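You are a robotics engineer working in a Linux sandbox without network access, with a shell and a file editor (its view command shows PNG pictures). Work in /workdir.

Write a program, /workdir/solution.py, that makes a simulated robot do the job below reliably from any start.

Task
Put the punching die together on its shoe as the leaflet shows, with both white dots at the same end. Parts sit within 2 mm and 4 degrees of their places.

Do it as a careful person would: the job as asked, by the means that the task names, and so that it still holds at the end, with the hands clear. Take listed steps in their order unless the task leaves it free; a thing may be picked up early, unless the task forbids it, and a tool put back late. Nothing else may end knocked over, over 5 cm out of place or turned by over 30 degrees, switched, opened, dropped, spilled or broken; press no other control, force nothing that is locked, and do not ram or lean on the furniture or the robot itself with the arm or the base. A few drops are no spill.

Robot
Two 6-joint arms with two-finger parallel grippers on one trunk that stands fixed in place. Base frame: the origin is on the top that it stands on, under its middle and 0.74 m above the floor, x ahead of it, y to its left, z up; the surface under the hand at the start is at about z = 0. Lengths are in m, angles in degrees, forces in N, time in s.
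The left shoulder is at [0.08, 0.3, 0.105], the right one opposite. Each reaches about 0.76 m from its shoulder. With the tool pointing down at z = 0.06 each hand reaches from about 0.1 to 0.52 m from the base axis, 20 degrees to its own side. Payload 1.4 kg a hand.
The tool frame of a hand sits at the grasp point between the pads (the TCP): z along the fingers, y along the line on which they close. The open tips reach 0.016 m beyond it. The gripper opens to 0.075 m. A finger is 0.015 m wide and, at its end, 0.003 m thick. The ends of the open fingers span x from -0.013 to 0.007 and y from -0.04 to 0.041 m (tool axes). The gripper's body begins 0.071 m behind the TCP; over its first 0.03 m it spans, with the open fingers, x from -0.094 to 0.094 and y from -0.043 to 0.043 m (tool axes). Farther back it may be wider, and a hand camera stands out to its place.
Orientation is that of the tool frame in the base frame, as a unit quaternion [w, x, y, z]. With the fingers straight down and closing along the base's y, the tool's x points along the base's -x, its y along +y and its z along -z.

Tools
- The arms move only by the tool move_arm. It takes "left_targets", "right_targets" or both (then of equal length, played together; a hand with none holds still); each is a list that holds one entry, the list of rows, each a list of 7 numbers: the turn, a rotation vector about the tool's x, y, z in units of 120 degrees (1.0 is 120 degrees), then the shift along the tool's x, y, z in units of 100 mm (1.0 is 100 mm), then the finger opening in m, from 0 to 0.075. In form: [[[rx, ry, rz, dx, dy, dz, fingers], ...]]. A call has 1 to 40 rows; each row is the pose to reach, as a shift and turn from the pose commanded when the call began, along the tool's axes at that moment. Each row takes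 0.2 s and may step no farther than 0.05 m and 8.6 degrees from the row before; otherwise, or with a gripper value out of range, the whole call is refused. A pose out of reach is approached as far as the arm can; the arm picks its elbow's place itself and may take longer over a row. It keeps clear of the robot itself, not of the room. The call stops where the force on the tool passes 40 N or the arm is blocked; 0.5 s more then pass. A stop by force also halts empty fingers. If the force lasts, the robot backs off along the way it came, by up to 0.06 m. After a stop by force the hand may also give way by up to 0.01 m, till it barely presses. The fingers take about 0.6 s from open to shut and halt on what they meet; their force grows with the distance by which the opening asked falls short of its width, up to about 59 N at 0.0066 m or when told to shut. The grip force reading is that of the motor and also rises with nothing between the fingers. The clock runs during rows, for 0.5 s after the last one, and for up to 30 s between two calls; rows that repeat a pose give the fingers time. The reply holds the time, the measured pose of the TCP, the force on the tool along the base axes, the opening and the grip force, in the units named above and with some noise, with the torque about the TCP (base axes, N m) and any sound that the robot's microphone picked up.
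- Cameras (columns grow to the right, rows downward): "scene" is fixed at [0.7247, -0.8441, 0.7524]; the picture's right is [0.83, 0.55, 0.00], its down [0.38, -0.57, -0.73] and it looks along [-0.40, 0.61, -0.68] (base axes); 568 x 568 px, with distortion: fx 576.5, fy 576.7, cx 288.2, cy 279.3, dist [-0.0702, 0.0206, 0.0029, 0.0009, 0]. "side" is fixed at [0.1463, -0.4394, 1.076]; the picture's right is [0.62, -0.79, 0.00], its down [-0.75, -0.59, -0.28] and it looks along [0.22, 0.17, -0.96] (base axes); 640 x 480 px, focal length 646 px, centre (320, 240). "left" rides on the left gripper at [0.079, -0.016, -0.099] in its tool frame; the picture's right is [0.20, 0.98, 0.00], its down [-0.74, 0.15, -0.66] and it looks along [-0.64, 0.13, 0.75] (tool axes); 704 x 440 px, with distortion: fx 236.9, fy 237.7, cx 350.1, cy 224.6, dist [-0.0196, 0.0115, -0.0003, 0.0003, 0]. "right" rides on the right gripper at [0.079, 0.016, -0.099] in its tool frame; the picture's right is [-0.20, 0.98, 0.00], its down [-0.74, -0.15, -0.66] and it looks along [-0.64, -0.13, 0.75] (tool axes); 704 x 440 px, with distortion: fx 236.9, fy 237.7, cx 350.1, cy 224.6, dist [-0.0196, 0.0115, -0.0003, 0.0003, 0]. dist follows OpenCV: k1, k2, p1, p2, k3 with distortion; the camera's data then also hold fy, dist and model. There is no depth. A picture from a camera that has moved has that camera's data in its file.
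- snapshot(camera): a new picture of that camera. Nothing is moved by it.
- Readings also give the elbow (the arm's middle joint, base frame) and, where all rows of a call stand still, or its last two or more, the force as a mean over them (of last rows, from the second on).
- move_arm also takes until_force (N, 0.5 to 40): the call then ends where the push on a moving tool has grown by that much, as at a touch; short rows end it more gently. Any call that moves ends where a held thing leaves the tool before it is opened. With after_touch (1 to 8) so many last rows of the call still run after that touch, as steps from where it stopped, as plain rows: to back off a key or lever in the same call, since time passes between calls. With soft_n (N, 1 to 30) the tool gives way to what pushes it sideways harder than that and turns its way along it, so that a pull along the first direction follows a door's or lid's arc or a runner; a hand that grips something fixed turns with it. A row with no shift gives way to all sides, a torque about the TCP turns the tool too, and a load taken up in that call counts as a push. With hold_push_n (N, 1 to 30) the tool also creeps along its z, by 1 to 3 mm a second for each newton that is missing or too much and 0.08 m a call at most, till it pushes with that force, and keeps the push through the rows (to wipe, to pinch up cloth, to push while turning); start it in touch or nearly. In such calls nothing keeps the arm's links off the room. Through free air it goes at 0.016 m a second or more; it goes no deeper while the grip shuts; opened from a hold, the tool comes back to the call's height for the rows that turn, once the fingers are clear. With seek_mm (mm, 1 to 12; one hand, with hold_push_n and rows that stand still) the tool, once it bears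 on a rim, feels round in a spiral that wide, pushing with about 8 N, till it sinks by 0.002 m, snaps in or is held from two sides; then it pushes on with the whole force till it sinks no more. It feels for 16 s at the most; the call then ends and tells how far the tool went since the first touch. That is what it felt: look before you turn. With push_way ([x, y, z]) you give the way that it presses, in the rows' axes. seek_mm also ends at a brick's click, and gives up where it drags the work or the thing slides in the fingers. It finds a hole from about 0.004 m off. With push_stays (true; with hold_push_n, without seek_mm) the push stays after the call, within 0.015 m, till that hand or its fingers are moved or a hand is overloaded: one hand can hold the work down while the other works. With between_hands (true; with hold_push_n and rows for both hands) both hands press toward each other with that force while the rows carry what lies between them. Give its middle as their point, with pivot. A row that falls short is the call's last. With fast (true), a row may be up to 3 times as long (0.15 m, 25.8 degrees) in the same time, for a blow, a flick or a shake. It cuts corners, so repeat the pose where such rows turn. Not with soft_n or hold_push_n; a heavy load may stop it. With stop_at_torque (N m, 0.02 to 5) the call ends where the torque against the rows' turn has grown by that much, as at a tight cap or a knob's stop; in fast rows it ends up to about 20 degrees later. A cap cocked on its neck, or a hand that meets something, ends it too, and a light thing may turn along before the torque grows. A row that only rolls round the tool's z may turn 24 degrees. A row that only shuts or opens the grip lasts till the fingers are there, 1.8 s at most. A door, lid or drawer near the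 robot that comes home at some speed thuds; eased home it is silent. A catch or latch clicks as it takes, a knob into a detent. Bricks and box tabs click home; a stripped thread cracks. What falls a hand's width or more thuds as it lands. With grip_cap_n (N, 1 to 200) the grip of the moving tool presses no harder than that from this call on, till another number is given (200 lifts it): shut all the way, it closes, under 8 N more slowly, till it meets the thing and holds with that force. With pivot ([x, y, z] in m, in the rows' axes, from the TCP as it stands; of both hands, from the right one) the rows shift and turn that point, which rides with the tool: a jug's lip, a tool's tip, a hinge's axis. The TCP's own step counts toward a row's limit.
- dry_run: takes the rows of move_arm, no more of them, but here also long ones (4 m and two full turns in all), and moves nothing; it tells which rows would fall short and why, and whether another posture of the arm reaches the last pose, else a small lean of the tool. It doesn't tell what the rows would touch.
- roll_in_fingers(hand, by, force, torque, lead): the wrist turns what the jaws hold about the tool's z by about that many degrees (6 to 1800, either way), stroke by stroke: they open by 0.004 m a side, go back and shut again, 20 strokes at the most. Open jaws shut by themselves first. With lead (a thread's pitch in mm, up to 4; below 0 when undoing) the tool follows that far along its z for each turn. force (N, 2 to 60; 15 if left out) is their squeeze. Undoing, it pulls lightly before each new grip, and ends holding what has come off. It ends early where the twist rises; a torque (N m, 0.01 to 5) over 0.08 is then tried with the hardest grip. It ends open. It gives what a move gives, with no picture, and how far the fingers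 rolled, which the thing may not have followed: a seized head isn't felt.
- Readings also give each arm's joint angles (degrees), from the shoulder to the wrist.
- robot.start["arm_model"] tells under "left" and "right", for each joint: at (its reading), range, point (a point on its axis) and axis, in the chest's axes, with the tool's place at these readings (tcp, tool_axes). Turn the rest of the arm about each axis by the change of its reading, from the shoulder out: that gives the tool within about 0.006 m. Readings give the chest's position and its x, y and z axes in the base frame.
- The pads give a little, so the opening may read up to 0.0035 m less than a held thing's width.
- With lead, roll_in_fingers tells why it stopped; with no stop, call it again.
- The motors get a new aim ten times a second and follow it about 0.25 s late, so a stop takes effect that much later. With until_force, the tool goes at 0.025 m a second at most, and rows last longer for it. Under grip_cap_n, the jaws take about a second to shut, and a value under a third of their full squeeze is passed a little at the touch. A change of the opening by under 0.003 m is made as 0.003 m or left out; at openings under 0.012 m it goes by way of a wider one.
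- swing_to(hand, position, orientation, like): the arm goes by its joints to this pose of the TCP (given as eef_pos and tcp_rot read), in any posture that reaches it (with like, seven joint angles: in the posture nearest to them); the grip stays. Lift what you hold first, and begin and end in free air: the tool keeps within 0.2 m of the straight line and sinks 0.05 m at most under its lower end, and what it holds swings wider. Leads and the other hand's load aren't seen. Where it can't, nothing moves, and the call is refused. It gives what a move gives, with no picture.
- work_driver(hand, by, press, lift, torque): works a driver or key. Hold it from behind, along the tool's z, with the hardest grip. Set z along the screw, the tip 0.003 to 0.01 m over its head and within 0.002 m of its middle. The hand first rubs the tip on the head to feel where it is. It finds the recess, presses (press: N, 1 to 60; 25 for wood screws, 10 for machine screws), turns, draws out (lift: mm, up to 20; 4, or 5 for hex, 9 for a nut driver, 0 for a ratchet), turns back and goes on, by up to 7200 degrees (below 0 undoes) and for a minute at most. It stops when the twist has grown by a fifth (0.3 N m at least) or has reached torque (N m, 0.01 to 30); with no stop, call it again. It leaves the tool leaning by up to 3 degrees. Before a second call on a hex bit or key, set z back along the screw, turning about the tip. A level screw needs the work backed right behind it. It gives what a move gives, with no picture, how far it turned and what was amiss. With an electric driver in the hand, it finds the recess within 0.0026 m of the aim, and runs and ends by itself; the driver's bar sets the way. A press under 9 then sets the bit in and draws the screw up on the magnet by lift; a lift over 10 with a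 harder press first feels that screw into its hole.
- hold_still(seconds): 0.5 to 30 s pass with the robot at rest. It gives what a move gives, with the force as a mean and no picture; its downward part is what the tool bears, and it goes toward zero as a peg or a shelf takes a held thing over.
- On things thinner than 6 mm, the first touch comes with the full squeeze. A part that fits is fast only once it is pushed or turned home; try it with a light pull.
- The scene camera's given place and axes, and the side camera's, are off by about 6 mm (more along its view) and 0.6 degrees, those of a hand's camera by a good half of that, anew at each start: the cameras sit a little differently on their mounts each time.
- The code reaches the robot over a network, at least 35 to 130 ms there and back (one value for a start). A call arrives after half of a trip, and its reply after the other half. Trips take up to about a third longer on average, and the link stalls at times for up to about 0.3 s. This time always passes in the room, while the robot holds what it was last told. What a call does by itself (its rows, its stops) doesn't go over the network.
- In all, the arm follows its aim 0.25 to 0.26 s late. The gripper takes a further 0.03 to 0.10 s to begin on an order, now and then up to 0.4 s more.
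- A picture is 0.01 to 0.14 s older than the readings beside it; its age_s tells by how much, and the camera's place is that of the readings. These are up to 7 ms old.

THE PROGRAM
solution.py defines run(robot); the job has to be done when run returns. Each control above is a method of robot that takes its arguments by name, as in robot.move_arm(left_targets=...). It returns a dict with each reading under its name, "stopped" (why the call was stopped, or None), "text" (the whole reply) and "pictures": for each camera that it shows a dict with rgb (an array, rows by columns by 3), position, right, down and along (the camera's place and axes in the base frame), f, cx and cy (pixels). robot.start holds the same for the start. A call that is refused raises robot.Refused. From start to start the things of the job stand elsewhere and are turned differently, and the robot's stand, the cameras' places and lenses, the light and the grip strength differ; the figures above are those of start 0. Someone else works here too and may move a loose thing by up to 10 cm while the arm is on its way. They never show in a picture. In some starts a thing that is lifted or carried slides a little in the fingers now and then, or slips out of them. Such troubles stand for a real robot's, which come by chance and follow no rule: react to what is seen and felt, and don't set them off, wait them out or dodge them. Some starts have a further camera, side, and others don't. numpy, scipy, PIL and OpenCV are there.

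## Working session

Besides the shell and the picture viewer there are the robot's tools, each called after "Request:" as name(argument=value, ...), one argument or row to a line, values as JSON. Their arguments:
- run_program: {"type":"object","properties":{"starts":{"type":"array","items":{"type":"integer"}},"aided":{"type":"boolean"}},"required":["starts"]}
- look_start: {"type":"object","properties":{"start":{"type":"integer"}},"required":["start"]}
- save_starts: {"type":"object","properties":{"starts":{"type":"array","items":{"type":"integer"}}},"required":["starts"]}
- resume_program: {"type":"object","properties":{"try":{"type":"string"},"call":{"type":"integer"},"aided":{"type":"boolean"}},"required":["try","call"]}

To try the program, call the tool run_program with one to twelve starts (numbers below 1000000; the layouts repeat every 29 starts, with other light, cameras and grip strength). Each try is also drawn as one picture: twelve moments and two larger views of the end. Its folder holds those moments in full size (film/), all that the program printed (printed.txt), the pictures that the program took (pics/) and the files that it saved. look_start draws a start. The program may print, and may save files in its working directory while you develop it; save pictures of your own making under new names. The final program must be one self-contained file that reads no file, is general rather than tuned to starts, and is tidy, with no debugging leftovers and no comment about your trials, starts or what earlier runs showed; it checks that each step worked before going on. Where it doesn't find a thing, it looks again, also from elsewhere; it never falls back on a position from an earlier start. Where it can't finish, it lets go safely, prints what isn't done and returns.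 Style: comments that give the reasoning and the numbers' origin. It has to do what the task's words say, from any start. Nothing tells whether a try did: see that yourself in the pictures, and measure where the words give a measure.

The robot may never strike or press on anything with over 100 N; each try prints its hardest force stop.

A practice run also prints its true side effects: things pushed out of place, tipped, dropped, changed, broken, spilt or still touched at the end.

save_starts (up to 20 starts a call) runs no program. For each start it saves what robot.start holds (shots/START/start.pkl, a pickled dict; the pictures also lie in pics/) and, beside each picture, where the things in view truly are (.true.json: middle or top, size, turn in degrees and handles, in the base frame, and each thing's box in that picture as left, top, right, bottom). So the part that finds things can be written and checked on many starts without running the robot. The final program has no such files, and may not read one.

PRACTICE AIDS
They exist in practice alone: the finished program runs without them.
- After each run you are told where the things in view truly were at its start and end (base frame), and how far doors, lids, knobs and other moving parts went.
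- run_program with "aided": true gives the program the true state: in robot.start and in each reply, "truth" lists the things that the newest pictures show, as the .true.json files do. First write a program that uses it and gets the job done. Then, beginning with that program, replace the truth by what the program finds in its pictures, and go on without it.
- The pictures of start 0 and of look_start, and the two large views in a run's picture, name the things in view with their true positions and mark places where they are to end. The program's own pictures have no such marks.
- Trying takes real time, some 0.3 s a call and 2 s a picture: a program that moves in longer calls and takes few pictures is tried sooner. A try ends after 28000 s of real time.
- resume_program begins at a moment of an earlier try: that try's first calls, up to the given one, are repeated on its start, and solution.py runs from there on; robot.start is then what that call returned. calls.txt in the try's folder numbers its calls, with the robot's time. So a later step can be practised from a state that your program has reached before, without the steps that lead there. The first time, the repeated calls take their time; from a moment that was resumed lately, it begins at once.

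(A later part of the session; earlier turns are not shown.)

```bash
cd /workdir && cat src/00*.py src/10_basics.py src/20_solids.py src/30_parts.py
```

```text
import functools
import itertools

import cv2
import numpy as np
from numpy.linalg import inv as inverse
from scipy.ndimage import gaussian_filter1d
from scipy.sparse import csr_matrix
from scipy.spatial import ConvexHull
from scipy.spatial.distance import cdist
from scipy.spatial.transform import Rotation

MM = 1e-3
DEG = np.pi / 180
UP = np.array([0.0, 0.0, 1.0])


# ---------------------------------------------------------------------------
# Poses: 4 x 4 matrices. Most helpers also take stacks of them.
# ---------------------------------------------------------------------------

def shift(x, y=0.0, z=0.0):
    """A pure translation, from three numbers or from a stack of points."""
    p = np.array([x, y, z]) if np.ndim(x) == 0 else np.asarray(x)
    pose = np.zeros(p.shape[:-1] + (4, 4)) + np.eye(4)
    pose[..., :3, 3] = p
    return pose


def spin(axis, angle):
    """A pure turn about coordinate axis 0, 1 or 2."""
    i, j = (axis + 1) % 3, (axis + 2) % 3
    pose = np.zeros(np.shape(angle) + (4, 4)) + np.eye(4)
    pose[..., i, i] = pose[..., j, j] = np.cos(angle)
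    pose[..., j, i] = np.sin(angle)
    pose[..., i, j] = -np.sin(angle)
    return pose


def twist(x):
    """The pose given by a rotation vector x[:3] and a shift x[3:]."""
    x = np.asarray(x, float)
    pose = shift(x[..., 3:])
    pose[..., :3, :3] = Rotation.from_rotvec(x[..., :3]).as_matrix()
    return pose


def untwist(pose):
    return np.concatenate([Rotation.from_matrix(pose[..., :3, :3]).as_rotvec(), pose[..., :3, 3]], -1)


def apply(pose, points):
    """Points (n x 3, or one point) carried by a pose or by each pose of a stack."""
    points = np.asarray(points, float)
    moved = points @ np.swapaxes(pose[..., :3, :3], -1, -2)
    return moved + (pose[..., :3, 3] if points.ndim == 1 else pose[..., None, :3, 3])


def standing(x, y, yaw=0.0, z=0.0):
    return shift(x, y, z) @ spin(2, yaw)


def yaw_of(pose):
    return np.arctan2(pose[..., 1, 0], pose[..., 0, 0])


def lean_of(pose):
    return np.arccos(np.clip(pose[..., 2, 2], -1, 1))


def wrap(angle):
    return (angle + np.pi) % (2 * np.pi) - np.pi


def norm(v):
    return np.linalg.norm(v, axis=-1)


def unit(v):
    return v / np.maximum(norm(v), 1e-12)[..., None]


# ---------------------------------------------------------------------------
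# Arm kinematics. Lengths and limits are those of robot.start["arm_model"];
# the left arm is the right one's mirror image in its readings only.
# ---------------------------------------------------------------------------

SIDE = {"right": 1, "left": -1}
JOINT_AXES = (2, 1, 1, 1, 0, 2)
JOINT_STEPS = np.array([[0, 0, 0], [0.02, 0, 0], [0, 0, 0.264], [-0.06, 0, 0.245], [0, 0, 0.0739], [0, 0, 0]])
WRIST_TO_TCP = np.array([0.044, 0, 0.1664])
ELBOW_BEND = np.arctan2(0.06, 0.245)


def arm_base(hand):
    return np.array([0.06, -0.3 * SIDE[hand], 0.105])


def link_poses(hand, q):
    pose, poses = shift(arm_base(hand)), []
    for j, axis in enumerate(JOINT_AXES):
        pose = pose @ shift(JOINT_STEPS[j]) @ spin(axis, q[..., j])
        poses.append(pose)
    return poses


def forward(hand, q):
    return link_poses(hand, q)[5] @ shift(WRIST_TO_TCP)


def joints_for(hand, tool):
    """Closed-form inverse kinematics, elbow up; NaN where the pose is out of reach."""
    wrist = apply(tool, -WRIST_TO_TCP) - arm_base(hand)
    q1 = np.arctan2(wrist[..., 1], wrist[..., 0])
    m = spin(2, -q1) @ tool
    pitch = np.arctan2(m[..., 0, 2], m[..., 2, 2]) % (2 * np.pi)
    q5 = -np.arcsin(np.clip(m[..., 1, 2], -1, 1))
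    q6 = np.arctan2(m[..., 1, 0], m[..., 1, 1])
    upper, fore, last = norm(JOINT_STEPS[2:5])
    r = norm(wrist[..., :2]) - JOINT_STEPS[1, 0] - last * np.sin(pitch)
    z = wrist[..., 2] - last * np.cos(pitch)
    cosine = (r * r + z * z - upper ** 2 - fore ** 2) / (2 * upper * fore)
    bend = np.arccos(np.where(abs(cosine) < 1, cosine, np.nan))
    q2 = np.arctan2(r, z) - np.arctan2(fore * np.sin(bend), upper + fore * cosine)
    q3 = bend + ELBOW_BEND
    return np.stack([q1, q2, q3, pitch - q2 - q3, q5, q6], -1)


def jacobian(hand, q):
    """Turn and shift of the TCP (base axes) for each joint's unit turn."""
    links = link_poses(hand, q)
    tcp = apply(links[5], WRIST_TO_TCP)
    axes = np.array([link[:3, axis] for link, axis in zip(links, JOINT_AXES)])
    return np.hstack([axes, np.cross(axes, tcp - np.array([link[:3, 3] for link in links]))]).T


def tool_pose(point, heading, pitch):
    """The tool at a point with its jaws level, fingers leaning by pitch toward the heading."""
    return shift(np.asarray(point, float)) @ spin(2, heading) @ spin(1, np.pi - pitch)


# ---------------------------------------------------------------------------
# Solids: convex bodies that give edges to look for, hide other edges and
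# have to be kept clear of.
# ---------------------------------------------------------------------------

class Solid:
    def __init__(self, points, planes=None):
        self.points = np.array(points, float)
        if planes is None:
            planes = np.unique(ConvexHull(self.points).equations.round(6), axis=0)
        self.planes = planes
        self.centre = (self.points.min(0) + self.points.max(0)) / 2
        self.radius = norm(self.points - self.centre).max()

    def distance(self, points):
        """Signed distance; beside an edge or corner it errs on the short side."""
        return (points @ self.planes[:, :3].T + self.planes[:, 3]).max(-1)

    def hides(self, eye, points, grow):
        """Whether the body, grown by that much, lies between the eye and each point."""
        start = eye @ self.planes[:, :3].T + self.planes[:, 3] - grow
        rate = (points - eye) @ self.planes[:, :3].T
        t = -start / np.where(abs(rate) < 1e-12, 1e-12, rate)
        enter = np.where(rate < 0, t, 0).max(1)
        leave = np.where(rate < 0, 1, t).min(1)
        return enter < np.minimum(leave, 1)

    def edges(self, eye):
        """The outline as seen from the eye: start and end points of its pieces."""
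        ahead = unit(self.centre - eye)
        across = unit(np.cross(ahead, np.eye(3)[np.argmin(abs(ahead))]))
        rays = self.points - eye
        flat = rays @ np.array([across, np.cross(ahead, across)]).T / np.maximum(rays @ ahead, 1e-3)[:, None]
        ring = self.points[cv2.convexHull(flat.astype(np.float32), returnPoints=False)[:, 0]]
        return ring, np.roll(ring, -1, 0)


class Box(Solid):
    def __init__(self, length, width, z0, z1, x=0.0):
        self.low, self.high = np.array([x - length / 2, -width / 2, z0]), np.array([x + length / 2, width / 2, z1])
        super().__init__(list(itertools.product(*zip(self.low, self.high))))

    def distance(self, points):
        out = np.maximum(self.low - points, points - self.high)
        return norm(np.maximum(out, 0)) + np.minimum(out.max(-1), 0)

    def edges(self, eye):
        """Every edge that borders a face turned to the eye."""
        facing = np.where(self.points == self.low, eye < self.low, eye > self.high)
        pairs = [(i, i | bit) for axis, bit in enumerate((4, 2, 1)) for i in range(8)
                 if not i & bit and np.delete(facing[i], axis).any()]
        return self.points[[i for i, _ in pairs]], self.points[[j for _, j in pairs]]


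def circle(radius, z, x=0.0, y=0.0, count=48):
    a = np.arange(count) * 2 * np.pi / count
    return np.c_[x + radius * np.cos(a), y + radius * np.sin(a), np.full(count, z)]


class Cylinder(Solid):
    def __init__(self, diameter, z0, z1, bevel=0.0):
        self.r, self.z0, self.z1 = diameter / 2, z0, z1
        profile = [(self.r - bevel, z0), (self.r, z0 + bevel), (self.r, z1 - bevel), (self.r - bevel, z1)]
        sides = np.c_[circle(1, 0, count=16), np.full(16, -self.r)]
        super().__init__(np.vstack([circle(r, z) for r, z in dict.fromkeys(profile)]),
                         np.vstack([sides, [0, 0, 1, -z1], [0, 0, -1, z0]]))

    def distance(self, points):
        side = norm(points[..., :2]) - self.r
        end = np.maximum(self.z0 - points[..., 2], points[..., 2] - self.z1)
        return np.hypot(np.maximum(side, 0), np.maximum(end, 0)) + np.minimum(np.maximum(side, end), 0)


# ---------------------------------------------------------------------------
# The parts. Sizes are as measured in close pictures. A part's frame lies in
# the middle of its foot; on the plates x runs away from the white dot.
# ---------------------------------------------------------------------------

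class Kind:
    """A shape: solids, and rims (diameter, z, x, y) of the bores and dots on top of them."""

    def __init__(self, name, solids, rims=()):
        self.name, self.solids = name, solids
        self.rims = [circle(d / 2 * MM, *np.multiply(place, MM)) for d, *place in rims]
        self.points = np.vstack([solid.points for solid in solids])
        self.height = self.points[:, 2].max()
        self.radius = norm(self.points[:, :2]).max()
        self.size = norm(self.points).max()
        self.round = all(isinstance(solid, Cylinder) for solid in solids)


def rod(diameter, z0, z1, bevel=0.0):
    return Cylinder(diameter * MM, z0 * MM, z1 * MM, bevel * MM)


def slab(length, width, thickness):
    return Box(length * MM, width * MM, 0, thickness * MM)


SHOE = Kind("shoe", [slab(196, 90, 24)],
            [(16.2, 24, -74, 0), (16.2, 24, 74, 0), (22.2, 24, -25, 0), (28.2, 24, 25, 0), (8, 24, -50, -28.6)])
STRIPPER = Kind("stripper plate", [slab(180, 36, 11)],
                [(16.5, 11, -74, 0), (16.5, 11, 74, 0), (21, 11, -25, 0), (27, 11, 25, 0), (8, 11, -50, -11)])
TOP_PLATE = Kind("top plate", [slab(184, 44, 18), rod(20, 18, 45.5)], [(16.7, 18, -74, 0), (16.7, 18, 74, 0)])
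PILLAR = Kind("pillar", [rod(15.9, 0, 112, 1)])
COLLAR = Kind("collar", [rod(28, 0, 14, 0.8)], [(17, 13.5)])
SMALL_BUTTON = Kind("small button", [rod(21.8, 0, 28, 1)], [(8.6, 27)])
LARGE_BUTTON = Kind("large button", [rod(27.6, 0, 28, 1)], [(13.7, 27)])
RED_SPRING = Kind("red spring", [rod(20, 0, 28, 0.5)], [(9.8, 28)])
YELLOW_SPRING = Kind("yellow spring", [rod(26, 0, 28, 0.5)], [(14.7, 28)])
SMALL_PUNCH = Kind("small punch", [rod(18, 36, 46), rod(8, 0, 36)])
LARGE_PUNCH = Kind("large punch", [rod(24, 36, 46), rod(13, 0, 36)])
RACK = Kind("rack", [slab(222, 48, 25)], [(17, 25, -85, 0), (17, 25, -28.3, 0), (9.5, 25, 28.3, 0), (14.5, 25, 85, 0)])
# The leaflet leans back by 30 degrees on an easel; its face looks along -y.
LEAFLET_FACE = np.array([(-210, -96, 0), (210, -96, 0), (210, 54, 265), (-210, 54, 265)]) * MM
LEAFLET = Kind("leaflet", [Solid(np.vstack([LEAFLET_FACE, LEAFLET_FACE + [0, MM, 0]]))])
EASEL = Kind("easel", [Solid(np.vstack([LEAFLET_FACE, LEAFLET_FACE[:2] * [1, -1, 1]]))])
DOTS = {SHOE: SHOE.rims[-1].mean(0), STRIPPER: STRIPPER.rims[-1].mean(0)}


class Thing:
    def __init__(self, kind, pose):
        self.kind, self.pose = kind, pose

    def distance(self, points):
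        local = apply(inverse(self.pose), points)
        return np.min([solid.distance(local) for solid in self.kind.solids], 0)

    def hides(self, eye, points, grow):
        back = inverse(self.pose)
        eye, points = apply(back, eye), apply(back, points)
        return np.any([solid.hides(eye, points, grow) for solid in self.kind.solids], 0)


# ---------------------------------------------------------------------------
# The gripper, in its tool frame, as measured in pictures of it (mm).
# ---------------------------------------------------------------------------

OPEN = 0.075
# A finger's corners: x, distance outward from its pad, z.
FINGER = np.array([(7, 0, 16), (7, 3, 16), (-3, 0, 16), (-3, 3, 16), (7, 8, -8), (-26, 0, -8), (7, 26, -48),
                   (-62, 0, -50), (-62, 26, -50), (7, 0, -68), (7, 26, -68), (-62, 0, -68), (-62, 26, -68)]) * MM
FINGERTIP = np.array([6, 1.5, 15.5]) * MM
GRIPPER_BODY = Box(0.086, 0.09, -0.115, -0.062, x=-0.044)


def on_both_fingers(points, opening):
    points = np.atleast_2d(points) + [0, opening / 2, 0]
    return points, points * [1, -1, 1]


@functools.lru_cache(maxsize=None)
def gripper_shape(opening):
    return Kind("gripper", [GRIPPER_BODY] + [Solid(corners) for corners in on_both_fingers(FINGER, opening)])

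cat: 'src/00*.py': No such file or directory
```

```bash
cd /workdir && cat src/40_arm.py src/80_job.py
```

```text
# ---------------------------------------------------------------------------
# One arm: what its readings mean, and how to bring it where it should be.
# ---------------------------------------------------------------------------

class Trouble(Exception):
    """A step did not go as planned; the message says what was seen or felt."""


# Friction holds each joint back like a dead band, of these half-widths in the readings of a reversal.
PLAY = np.array([0.08, 0.28, 0.22, 0.6, 0.33, 0.4]) * DEG
SCATTER = np.array([0.12, 0.2, 0.45, 0.3, 0.2, 0.2]) * DEG  # how the same move differs from one time to the next
RUN_UP = np.array([0.25, 0.4, 0.7, 0.6, 0.4, 0.5]) * DEG  # a turn that surely takes up a joint's play
WRIST_LAG = np.array([0, 0, 0, 0.6, 0.6, 0.6])  # in rows: the wrist settles about 0.12 s later than the arm
# Joint ranges less 3 degrees, by which a command may run ahead. The elbow is straight at 14 degrees.
LOWEST = np.array([-140, -85, 22, -85, -85, -115]) * DEG
HIGHEST = np.array([140, 115, 170, 85.5, 85, 115]) * DEG
FOLDED = np.array([0, -15, 82, 81, 0, 0]) * DEG  # the hand is 0.27 m up and within 0.29 m of its base
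PAD = np.array([2, 0, 12]) * MM  # a point near the fingertip that has pad all round it
# An arm's errors: six joint offsets, the sag of joints 2 to 4 under a unit of gravity_loads, and the turn
# and shift of its camera's mount and of its base. Spreads and usual values are as calibrations give them.
OFFSETS, SAG, MOUNT, BASE = slice(0, 6), slice(6, 9), slice(9, 15), slice(15, 21)
ERROR_SPREAD = np.r_[np.array([0.5, 1, 1, 3, 3, 3, 0.3, 0.3, 0.4, 0.4, 0.4, 0.4]) * DEG, np.array([4, 4, 7]) * MM,
                     np.array([0.3, 0.7, 0.1]) * DEG, np.array([8, 5, 3]) * MM]
USUAL_ERRORS = np.r_[np.zeros(6), np.array([0.25, 0.15, 0.95]) * DEG, np.zeros(7), -0.8 * DEG, np.zeros(4)]
ROW_SHIFT, ROW_TURN = 0.046, 8 * DEG  # a row may step 0.05 m and 8.6 degrees
TRAVEL_STEP = 0.035


def gravity_loads(q):
    """The arm's own weight on joints 2 to 4, roughly in proportion to the links' masses."""
    wrist = 0.5 * np.sin(q[..., 1] + q[..., 2] + q[..., 3])
    elbow = wrist + np.sin(q[..., 1] + q[..., 2] - ELBOW_BEND)
    zero = np.zeros_like(wrist)
    return np.stack([zero, elbow + 1.2 * np.sin(q[..., 1]), elbow, wrist, zero, zero], -1)


def joint_errors(q, errors):
    """True minus read joint angles."""
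    return errors[OFFSETS] + gravity_loads(q) * np.r_[0, errors[SAG], 0, 0]


def base_error(hand, errors):
    return shift(arm_base(hand)) @ twist(errors[BASE]) @ shift(-arm_base(hand))


def true_tool(hand, q, errors):
    return base_error(hand, errors) @ forward(hand, q + joint_errors(q, errors))


def pose_from_axes(axes, position):
    pose = shift(np.array(position, float))
    pose[:3, :3] = Rotation.from_matrix(np.transpose(axes)).as_matrix()
    return pose


def given_camera_pose(data):
    return pose_from_axes([data["right"], data["down"], data["along"]], data["position"])


class Arm:
    def __init__(self, robot, hand):
        self.robot, self.hand = robot, hand
        model = robot.start["arm_model"][hand]
        tool = pose_from_axes(model["tool_axes"], np.add(model["tcp"], [0, 0, arm_base(hand)[2]]))
        self.given_mount = inverse(tool) @ given_camera_pose(robot.start["pictures"][hand])
        self.errors = USUAL_ERRORS.copy()
        self.local = np.eye(4)  # what the latest picture shows beyond these errors
        self.q = joints_for(hand, tool)
        self.aim = self.q.copy()  # the commanded pose, as joint angles
        self.goal = self.q.copy()  # the readings that this command was meant to give
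        self.way = np.zeros(6)  # the sense in which each joint turned last
        self.bias = np.zeros(6)  # command minus reading, apart from friction: mostly the load
        self.opening = self.width = OPEN
        self.held = None  # the thing in the fingers
        self.in_hand = None  # and its pose in the tool frame
        self.parked = FOLDED - [25 * DEG * SIDE[hand], 0, 0, 0, 0, 0]  # turned away from the other arm

    @property
    def mount(self):
        return self.given_mount @ twist(self.errors[MOUNT])

    @property
    def pose(self):
        return self.pose_at(self.q)

    def pose_at(self, q):
        """Where the tool truly is at these readings."""
        return self.local @ true_tool(self.hand, q, self.errors)

    def joints_at(self, pose):
        true = joints_for(self.hand, inverse(self.local @ base_error(self.hand, self.errors)) @ pose)
        return true - joint_errors(true - self.errors[OFFSETS], self.errors)

    def read(self, reply):
        """The position is read more finely than the joints, so they are worked out from it."""
        w, x, y, z = reply[self.hand + "_tcp_rot"]
        tool = shift(np.array(reply[self.hand + "_eef_pos"], float))
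        tool[:3, :3] = Rotation.from_quat([x, y, z, w]).as_matrix()
        a, s = reply[self.hand + "_joint angles"], SIDE[self.hand]
        coarse = np.array([a[0] * s, a[1], a[3], a[4], (a[5] - 90) * s, a[6] * s]) * DEG
        have = forward(self.hand, coarse)
        miss = np.r_[untwist(tool @ inverse(have))[:3], tool[:3, 3] - have[:3, 3]]
        weight = 1 / np.repeat([0.07 * DEG, 0.08 * MM], 3)
        rows = np.vstack([jacobian(self.hand, coarse) * weight[:, None], np.eye(6) / (0.04 * DEG)])
        self.q = coarse + np.linalg.lstsq(rows, np.r_[miss * weight, np.zeros(6)], rcond=None)[0]
        self.width = reply[self.hand + "_width"]
        if self.held:
            self.held.pose = self.pose @ self.in_hand

    def rows_between(self, a, b, step, turn):
        tools = forward(self.hand, np.linspace(a, b, 9))
        moves = untwist(inverse(tools[:-1]) @ tools[1:])
        return int(max(8 * norm(moves[:, 3:]).max() / step, 8 * norm(moves[:, :3]).max() / turn) * 0.999) + 1

    def play(self, aims):
        """Sends joint aims as rows; 22 rows at most turn the tool by less than half a turn."""
        aims = np.vstack([np.linspace(a, b, self.rows_between(a, b, ROW_SHIFT, ROW_TURN) + 1)[1:]
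                          for a, b in zip([self.aim] + list(aims), aims)])
        for first in range(0, len(aims), 22):
            chunk = aims[first:first + 22]
            steps = untwist(inverse(forward(self.hand, self.aim)) @ forward(self.hand, chunk))
            rows = np.c_[steps[:, :3] / (120 * DEG), steps[:, 3:] / 0.1, np.full(len(chunk), self.opening)]
            reply = self.robot.move_arm(**{self.hand + "_targets": [rows.tolist()]})
            self.read(reply)
            if reply["stopped"]:
                # After a stop the command is the measured pose.
                self.aim, self.goal = self.q.copy(), self.q.copy()
                self.way, self.bias = np.zeros(6), np.zeros(6)
                raise Trouble(reply["stopped"])
            self.aim = chunk[-1]

    def follow(self, goals, step=TRAVEL_STEP, rest=2, free=True):
        """Goes through these readings, with each joint's command ahead by its friction and its lag.

        In free air what is left over shows the load, as far as it is more than scatter, and is allowed for from then on.
        """
        path, ways, turning_from = [self.goal], [], self.q if free else self.goal
        for goal in goals:
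            change = goal - turning_from
            self.way = np.where(abs(change) > 0.004 * DEG, np.sign(change), self.way)
            count = self.rows_between(path[-1], goal, step, 0.8 * ROW_TURN)
            shares = np.linspace(0, 1, count + 1)[1:]
            if count > 2:  # short steps at both ends keep the load from swinging
                shares = np.r_[shares[0] / 3, shares[:-1], 1 - shares[0] / 3, 1]
            path += list(path[-1] + (goal - path[-1]) * shares[:, None])
            ways += [self.way] * len(shares)
            turning_from = goal
        self.goal = path[-1]
        path, ways = np.array(path + path[-1:] * rest), np.array(ways + ways[-1:] * rest)
        self.play(path[1:] + self.bias + PLAY * ways + WRIST_LAG * np.gradient(path, axis=0)[1:])
        if free:
            miss = self.goal - self.q
            self.bias = np.clip(self.bias + miss - 0.5 * np.clip(miss, -SCATTER, SCATTER), -6 * DEG, 6 * DEG)

    def reach(self, poses):
        goals = self.joints_at(poses)
        if not ((goals > LOWEST - 2 * DEG) & (goals < HIGHEST + 2 * DEG)).all():
            raise Trouble(f"out of the {self.hand} arm's reach")
        return goals

    def glide(self, pose, step=0.012, rest=2, free=True):
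        """Goes straight to a pose close by, by that step a row."""
        start = self.pose_at(self.goal)
        move = untwist(inverse(start) @ pose)
        shares = np.linspace(0, 1, int(norm(move[3:]) / step) + 2)[1:]
        self.follow(self.reach(start @ twist(shares[:, None] * move)), 2 * step, rest, free)
        trace("steer", self, pose, free)

    def come_down(self, pose, height=6 * MM):
        """Reaches a pose from above, with every joint already turning as it will on the way farther down.

        Small corrections drown in the joints' play. Made again from above, the same way repeats to 0.4 mm.
        """
        goal, above, below = self.reach(shift(np.outer([0, height, -3 * MM], UP)) @ pose)
        way = np.where(below < goal, -1, 1)
        start = goal - way * np.maximum((goal - above) * way, RUN_UP)
        self.follow([start, start, (start + 2 * goal) / 3, goal], 0.012, rest=3)
        trace("down", self, pose, True)

    def set_opening(self, opening):
        self.opening = float(np.clip(opening, 0, OPEN))
        self.play([self.aim] * 4)


# ---------------------------------------------------------------------------
# The job.
# ---------------------------------------------------------------------------

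# Postures of the right arm from which its camera sees its half of the bench; the turned wrists are for the calibration.
SURVEY = np.array([(0, -20, 110, 80, 0, 0), (65, -15, 82, 81, 0, 0), (80, -19, 95, 83, -30, 75), (45, -19, 95, 83, -30, 75),
                   (5, -19, 95, 83, -30, 75), (10, -19, 95, 83, 30, -75), (50, -19, 95, 83, 30, -75),
                   (35, -15, 82, 81, 0, 0), (5, -15, 82, 81, 0, 0), (-25, -15, 82, 81, 0, 0)]) * DEG
BENCH_LOW, BENCH_HIGH = (-0.1, -0.75), (0.9, 0.75)
PARTS = [kind for step in STEPS for kind, *_ in step]


class Missing(Trouble):
    def __init__(self, thing):
        super().__init__(f"the {thing.kind.name} is not where it was")
        self.thing = thing


def level(pose, z):
    return standing(*pose[:2, 3], yaw_of(pose), z)


class Job:
    def __init__(self, robot):
        self.robot = robot
        self.arms = [Arm(robot, hand) for hand in SIDE]
        self.calibration = Calibration(self.arms)
        self.bench = Bench(self.arms)
        self.shoe, self.seats = None, []

    # Seeing

    def snapshot(self, arm):
        return Picture(arm, self.robot.snapshot(camera=arm.hand)["pictures"][arm.hand])

    def look(self, arm):
        """A picture whose pose is tied to all earlier ones by the grain that they share."""
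        picture = self.snapshot(arm)
        self.calibration.add(picture, 0.02, 5)
        self.calibration.solve((4, 1.5, 0.6, 0.6))
        if arm.held:
            arm.held.pose = picture.tool @ arm.in_hand
        trace("look", self, picture)
        return picture

    def survey(self):
        for arm in self.arms:
            arm.follow([SURVEY[0]])
        for arm in self.arms:
            s, pictures = SIDE[arm.hand], []
            for posture in SURVEY:
                arm.follow([posture * [s, 1, 1, 1, s, s]], rest=3)
                pictures.append(self.snapshot(arm))
                self.calibration.add(pictures[-1], 0.08)
            self.calibration.tips += [(pictures[0],) + tip for tip in fingertip_pixels(pictures)]
        self.calibration.solve((20, 10, 5, 2, 1, 0.6, 0.6, 0.6))
        sweep = Sweep(list(self.calibration.pictures), BENCH_LOW, BENCH_HIGH)
        self.bench.things = sweep.find([LEAFLET, SHOE, STRIPPER, TOP_PLATE, RACK] + [kind for kind in PARTS if kind.round], [])
        self.bench.map_clutter(sweep)
        self.shoe = next(thing for thing in self.bench.things if thing.kind is SHOE)
        self.seats = [Seat(self.shoe, *place) for step in STEPS for place in step]

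    def views_of(self, arm, spot, height):
        """Pictures of the bench round a spot from both sides, with hand and load kept over that height."""
        base = arm_base(arm.hand)[:2]
        heading, radius = np.arctan2(*(spot - base)[::-1]), np.clip(norm(spot - base) - 0.07, 0.2, 0.42)
        pictures = []
        for side in (-1, 1):
            turn = heading + side * 0.06 / radius
            place = base + radius * np.array([np.cos(turn), np.sin(turn)])
            tools = [tool_pose([*place, z], heading - side * 15 * DEG, pitch * DEG) for z in (0.12, 0.16, 0.2, 0.25) for pitch in (10, 25)]
            postures = np.array([q for q in arm.joints_at(np.array(tools)) if within_range(q)] + [np.r_[turn, FOLDED[1:]]])
            centres, radii = robot_balls(arm, postures, OPEN, arm.held is not None)
            good = ((centres[..., 2] - radii).min(-1) > height) & (self.bench.room(arm, postures, OPEN, arm.held is not None) > 0.015)
            if good.any():
                self.travel(arm, arm.pose_at(postures[good.argmax()]))
                if not arm.held and arm.opening < OPEN:
                    arm.set_opening(OPEN)
                pictures.append(self.look(arm))
        return pictures

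    def find_again(self, thing, arm):
        """Looks for a thing that has been moved, which is by 10 cm at most, or has fallen."""
        group = self.assembly if thing is self.shoe else [thing]
        others = [other for other in self.bench.things if other not in group]
        spot, reach = thing.pose[:2, 3], 0.14 + thing.kind.radius
        pictures = self.views_of(arm, spot, max(apply(part.pose, part.kind.points)[:, 2].max() for part in group) + 0.03)
        found = Sweep(pictures, spot - reach, spot + reach).find([thing.kind], others)
        trace("note", "found again", [t.pose[:2, 3] * 1000 for t in found])
        if not found:
            raise Trouble(f"the {thing.kind.name} cannot be found")
        move = found[0].pose @ inverse(thing.pose)
        for part in group:
            part.pose = move @ part.pose

    @property
    def assembly(self):
        return [self.shoe] + [seat.thing for seat in self.seats if seat.thing]

    def loose(self, kind):
        return [thing for thing in self.bench.things if thing.kind is kind and thing not in self.assembly]

    def measure_loose(self, thing, picture):
        fit = Fit([thing], [picture], spread_of(4, 0.2, 0 if thing.kind.round else 2), self.bench.things, search=14)
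        trace("fit", "loose", thing, fit)
        if fit.support < 0.35:
            raise Missing(thing)
        thing.pose = level(fit.move @ thing.pose, thing.pose[2, 3])

    def measure_assembly(self, picture, search):
        """The shoe lies flat on the bench, so what seems to lift or tilt it is the camera's error."""
        things, arm = self.assembly, picture.arm
        fit = Fit(things, [picture], spread_of(3 if search else 1, 0.5, 1, 0.12), self.bench.things, search=search)
        trace("fit", "assembly", self.shoe, fit)
        if fit.support < 0.35:
            raise Missing(self.shoe)
        shoe = level(fit.move @ self.shoe.pose, 0)
        error, move = shoe @ inverse(fit.move @ self.shoe.pose), shoe @ inverse(self.shoe.pose)
        for thing in things:
            thing.pose = move @ thing.pose
        picture.pose, arm.local = error @ picture.pose, error @ arm.local
        if arm.held:
            arm.held.pose = error @ arm.held.pose

    def measure_held(self, picture):
        """The pads fix a part across the jaws; it can only slide and turn between them."""
        arm, thing, tool = picture.arm, picture.arm.held, picture.tool
        anchor = standing(*apply(tool, PAD)[:2], np.arctan2(-tool[0, 1], tool[1, 1]), apply(tool, PAD)[2])
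        yaw = 0 if thing.kind.round else 0.7 * DEG
        wide = Fit([thing], [picture], [0.3 * DEG, 4 * DEG, yaw, 3 * MM, 0.4 * MM, 3 * MM], self.bench.things, anchor, 8)
        fit = Fit([thing], [picture], [0.2 * DEG, 0.4 * DEG, yaw, 0.3 * MM, 0.2 * MM, 0.15 * MM], self.bench.things, anchor, 0, (2.5, 1.5))
        trace("fit", "held wide", thing, wide)
        trace("fit", "held", thing, fit)
        if wide.support > fit.support + 0.08:
            fit = wide
        thing.pose = fit.move @ thing.pose
        arm.in_hand = inverse(tool) @ thing.pose

    def guides(self, seat):
        """The fitted parts that this one goes onto or into."""
        kinds = (PILLAR,) if seat.on_pillar else (STRIPPER,) if seat.kind in (RED_SPRING, YELLOW_SPRING) else (
            (RED_SPRING, YELLOW_SPRING) if seat.kind in (SMALL_PUNCH, LARGE_PUNCH) else ())
        return [other for other in self.seats if other.thing and other.kind in kinds and other.x * seat.x >= 0]

    def measure_guides(self, seat, picture):
        for guide in self.guides(seat):
            thing = guide.thing
            spread = spread_of(0.15, 0.1, 0, 0.4) if thing.kind is PILLAR else spread_of(0.4, 0.1, 0 if thing.kind.round else 0.2)
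            fit = Fit([thing], [picture], spread, self.bench.things, reaches=(2.5, 1.5))
            trace("fit", "guide", thing, fit)
            thing.pose = fit.move @ thing.pose

    def entrance(self, seat, height):
        """The part's pose with its foot at that height, in line with the parts that guide it."""
        pose = level(seat.pose, height)
        guides = self.guides(seat)
        if guides:
            places = np.array([apply(seat.shoe.pose, ((guide.x or seat.x) * MM, 0, min(height, seat.entry))) for guide in guides])
            off = np.array([apply(guide.thing.pose @ inverse(guide.pose), place) - place for guide, place in zip(guides, places)])
            turn = (off[-1] - off[0]) @ pose[:3, 1] / max(norm(places[-1] - places[0]), MM)
            pose = shift(off.mean(0) * [1, 1, 0]) @ pose @ spin(2, turn)
        return pose

    # Moving

    def park(self, arm):
        if abs(arm.q - arm.parked).max() > 4 * DEG:
            arm.follow(self.bench.way_to(arm, arm.parked))

    def travel(self, arm, tool):
        for other in self.arms:
            if other is not arm:
                self.park(other)
        goal = arm.joints_at(tool)
        if not within_range(np.clip(goal, LOWEST + 1e-3, HIGHEST - 1e-3)):
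            raise Trouble(f"out of the {arm.hand} arm's reach")
        arm.follow(self.bench.way_to(arm, goal), rest=4)
        trace("travel", arm, goal)

    def take(self, thing, carry):
        arm, kind = carry.arm, thing.kind
        width = GRIPS[kind][0] * MM
        arm.opening = width + TAKE_ROOM
        self.travel(arm, hovering(thing.pose @ carry.taken, kind))
        self.measure_loose(thing, self.look(arm))
        tool = thing.pose @ carry.taken
        away = (hovering(tool, kind) - tool)[:3, 3]
        arm.come_down(shift(0.7 * away) @ tool, 0.3 * away[2])
        arm.glide(shift(0.15 * away) @ tool, 0.008)
        arm.glide(tool, 0.003, free=False)
        arm.set_opening(0)
        trace("note", f"width {arm.width / MM:.1f} of {width / MM:.1f}")
        if not -4 * MM < arm.width - width < 2 * MM:
            raise Trouble(f"the fingers closed to {arm.width / MM:.0f} mm on the {kind.name}")
        picture = self.look(arm)
        self.measure_loose(thing, picture)
        thing.pose = thing.pose @ carry.taken @ inverse(carry.left)
        arm.held, arm.in_hand = thing, inverse(picture.tool) @ thing.pose
        trace("held", arm, carry)
        arm.glide(shift(0.035 * UP if kind is PILLAR else away) @ tool, 0.006)

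    def let_go(self, arm, clear):
        thing = arm.held
        arm.held = None
        arm.set_opening(GRIPS[thing.kind][0] * MM + RELEASE_ROOM)
        arm.glide(clear, 0.008)

    def lower(self, arm, pose, step):
        """Lowers the held thing toward a pose; gives how far the readings stay over it."""
        arm.glide(pose @ inverse(arm.in_hand), step, free=False)
        return arm.held.pose[2, 3] - pose[2, 3]

    def set_down(self, arm, carry):
        thing = arm.held
        hover = hovering(carry.spot @ carry.left, thing.kind)
        self.travel(arm, hover)
        self.measure_held(self.look(arm))
        arm.glide(shift(5 * MM * UP) @ carry.spot @ inverse(arm.in_hand), 0.008)
        self.lower(arm, shift(-2 * MM * UP) @ carry.spot, 1.5 * MM)
        thing.pose = level(thing.pose, 0)
        self.let_go(arm, hover)

    def measure_all(self, arm, seat, search):
        picture = self.look(arm)
        self.measure_held(picture)
        self.measure_assembly(picture, search)
        self.measure_guides(seat, picture)

    def find_way_in(self, arm, seat):
        """Tries the held part at its entrance until it goes in; gives the sideways offset at which it did.

        The wrist is too soft to slide a part that bears on a rim, so each try begins over it. A blocked
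        try rules out the offsets within the chamfer's millimetre of it, and the likeliest one left is next.
        """
        thing = arm.held
        outward = unit(apply(arm.pose, PAD) - apply(arm.pose, arm.mount[:3, 3]))[:2]
        offsets = np.moveaxis(np.indices((41, 41)), 0, -1) * 0.15 * MM - 3 * MM
        # Pictures tell least along the line of sight.
        belief = np.exp(-0.5 * (norm(offsets) / (0.5 * MM)) ** 2 + 0.3 * (offsets @ unit(outward) / (0.5 * MM)) ** 2) + 0.003
        for attempt in range(12):
            offset = np.r_[offsets.reshape(-1, 2)[cv2.GaussianBlur(belief, (0, 0), 4).argmax()], 0]
            arm.come_down(shift(offset) @ self.entrance(seat, seat.entry + 5 * MM) @ inverse(arm.in_hand))
            self.measure_all(arm, seat, 0)
            for _ in range(4):
                ready = shift(offset) @ self.entrance(seat, seat.entry + 3 * MM)
                arm.come_down(ready @ inverse(arm.in_hand))
                if norm((thing.pose - ready)[:2, 3]) < 0.55 * MM:
                    break
            self.lower(arm, shift(offset) @ self.entrance(seat, seat.entry - 1.5 * MM), 0.6 * MM)
            tried = (thing.pose - self.entrance(seat, seat.entry))[:2, 3]
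            lag = self.lower(arm, shift(offset) @ self.entrance(seat, seat.entry - 7 * MM), 1.2 * MM)
            trace("note", "try", attempt, "offset", offset[:2] / MM, "tried", tried / MM, "lag", round(lag / MM, 1))
            if lag < 3 * MM or seat.rise < 5 * MM:
                return offset
            trace("look", self, self.snapshot(arm))
            belief *= 1 - 0.85 * np.exp(-(norm(offsets - tried) / MM) ** 4)
        raise Trouble(f"the {thing.kind.name} does not go in")

    def fit(self, arm, seat, carry):
        thing = arm.held
        self.travel(arm, level(seat.pose, seat.entry + seat.HOVER) @ inverse(arm.in_hand))
        self.measure_all(arm, seat, 12)
        offset = self.find_way_in(arm, seat)
        clear = self.entrance(seat, seat.entry + seat.HOVER) @ inverse(arm.in_hand)
        floor = seat.pose[2, 3] + carry.drop
        for height in np.linspace(seat.entry - 7 * MM, floor - 2 * MM, 2 + int((seat.entry - floor) / 0.025))[1:]:
            lag = self.lower(arm, shift(offset) @ self.entrance(seat, height), 3 * MM)
        trace("look", self, self.snapshot(arm))
        self.let_go(arm, clear)
        picture = self.look(arm)
        thing.pose = self.entrance(seat, seat.pose[2, 3])
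        self.measure_assembly(picture, 0)
        seat.thing = thing
        fit = Fit([thing], [picture], spread_of(0.3, 5, 0 if thing.kind.round else 0.2, 0.5), self.bench.things, search=14)
        trace("fit", "seated", thing, fit)
        thing.pose = fit.move @ thing.pose

    def fill(self, seat):
        while not seat.thing:
            plans = [(self.bench.plan(thing, seat), thing) for thing in self.loose(seat.kind)]
            carry, thing = min(plans, key=lambda plan: plan[0].cost)
            trace("plan", seat, thing, carry)
            if not np.isfinite(carry.cost):
                raise Trouble(f"no way to bring the {seat.kind.name} to its place")
            try:
                self.take(thing, carry)
            except Missing:
                self.find_again(thing, carry.arm)
                continue
            if carry.spot is None:
                self.fit(carry.arm, seat, carry)
            else:
                self.set_down(carry.arm, carry)

    def work(self):
        if not self.seats:
            self.survey()
        for seat in self.seats:
            trace("checkpoint", self)
            self.fill(seat)
        for arm in self.arms:
            self.park(arm)


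def run(robot):
    try:
        Job(robot).work()
    except Trouble as trouble:
        print("Not done:", trouble)
```

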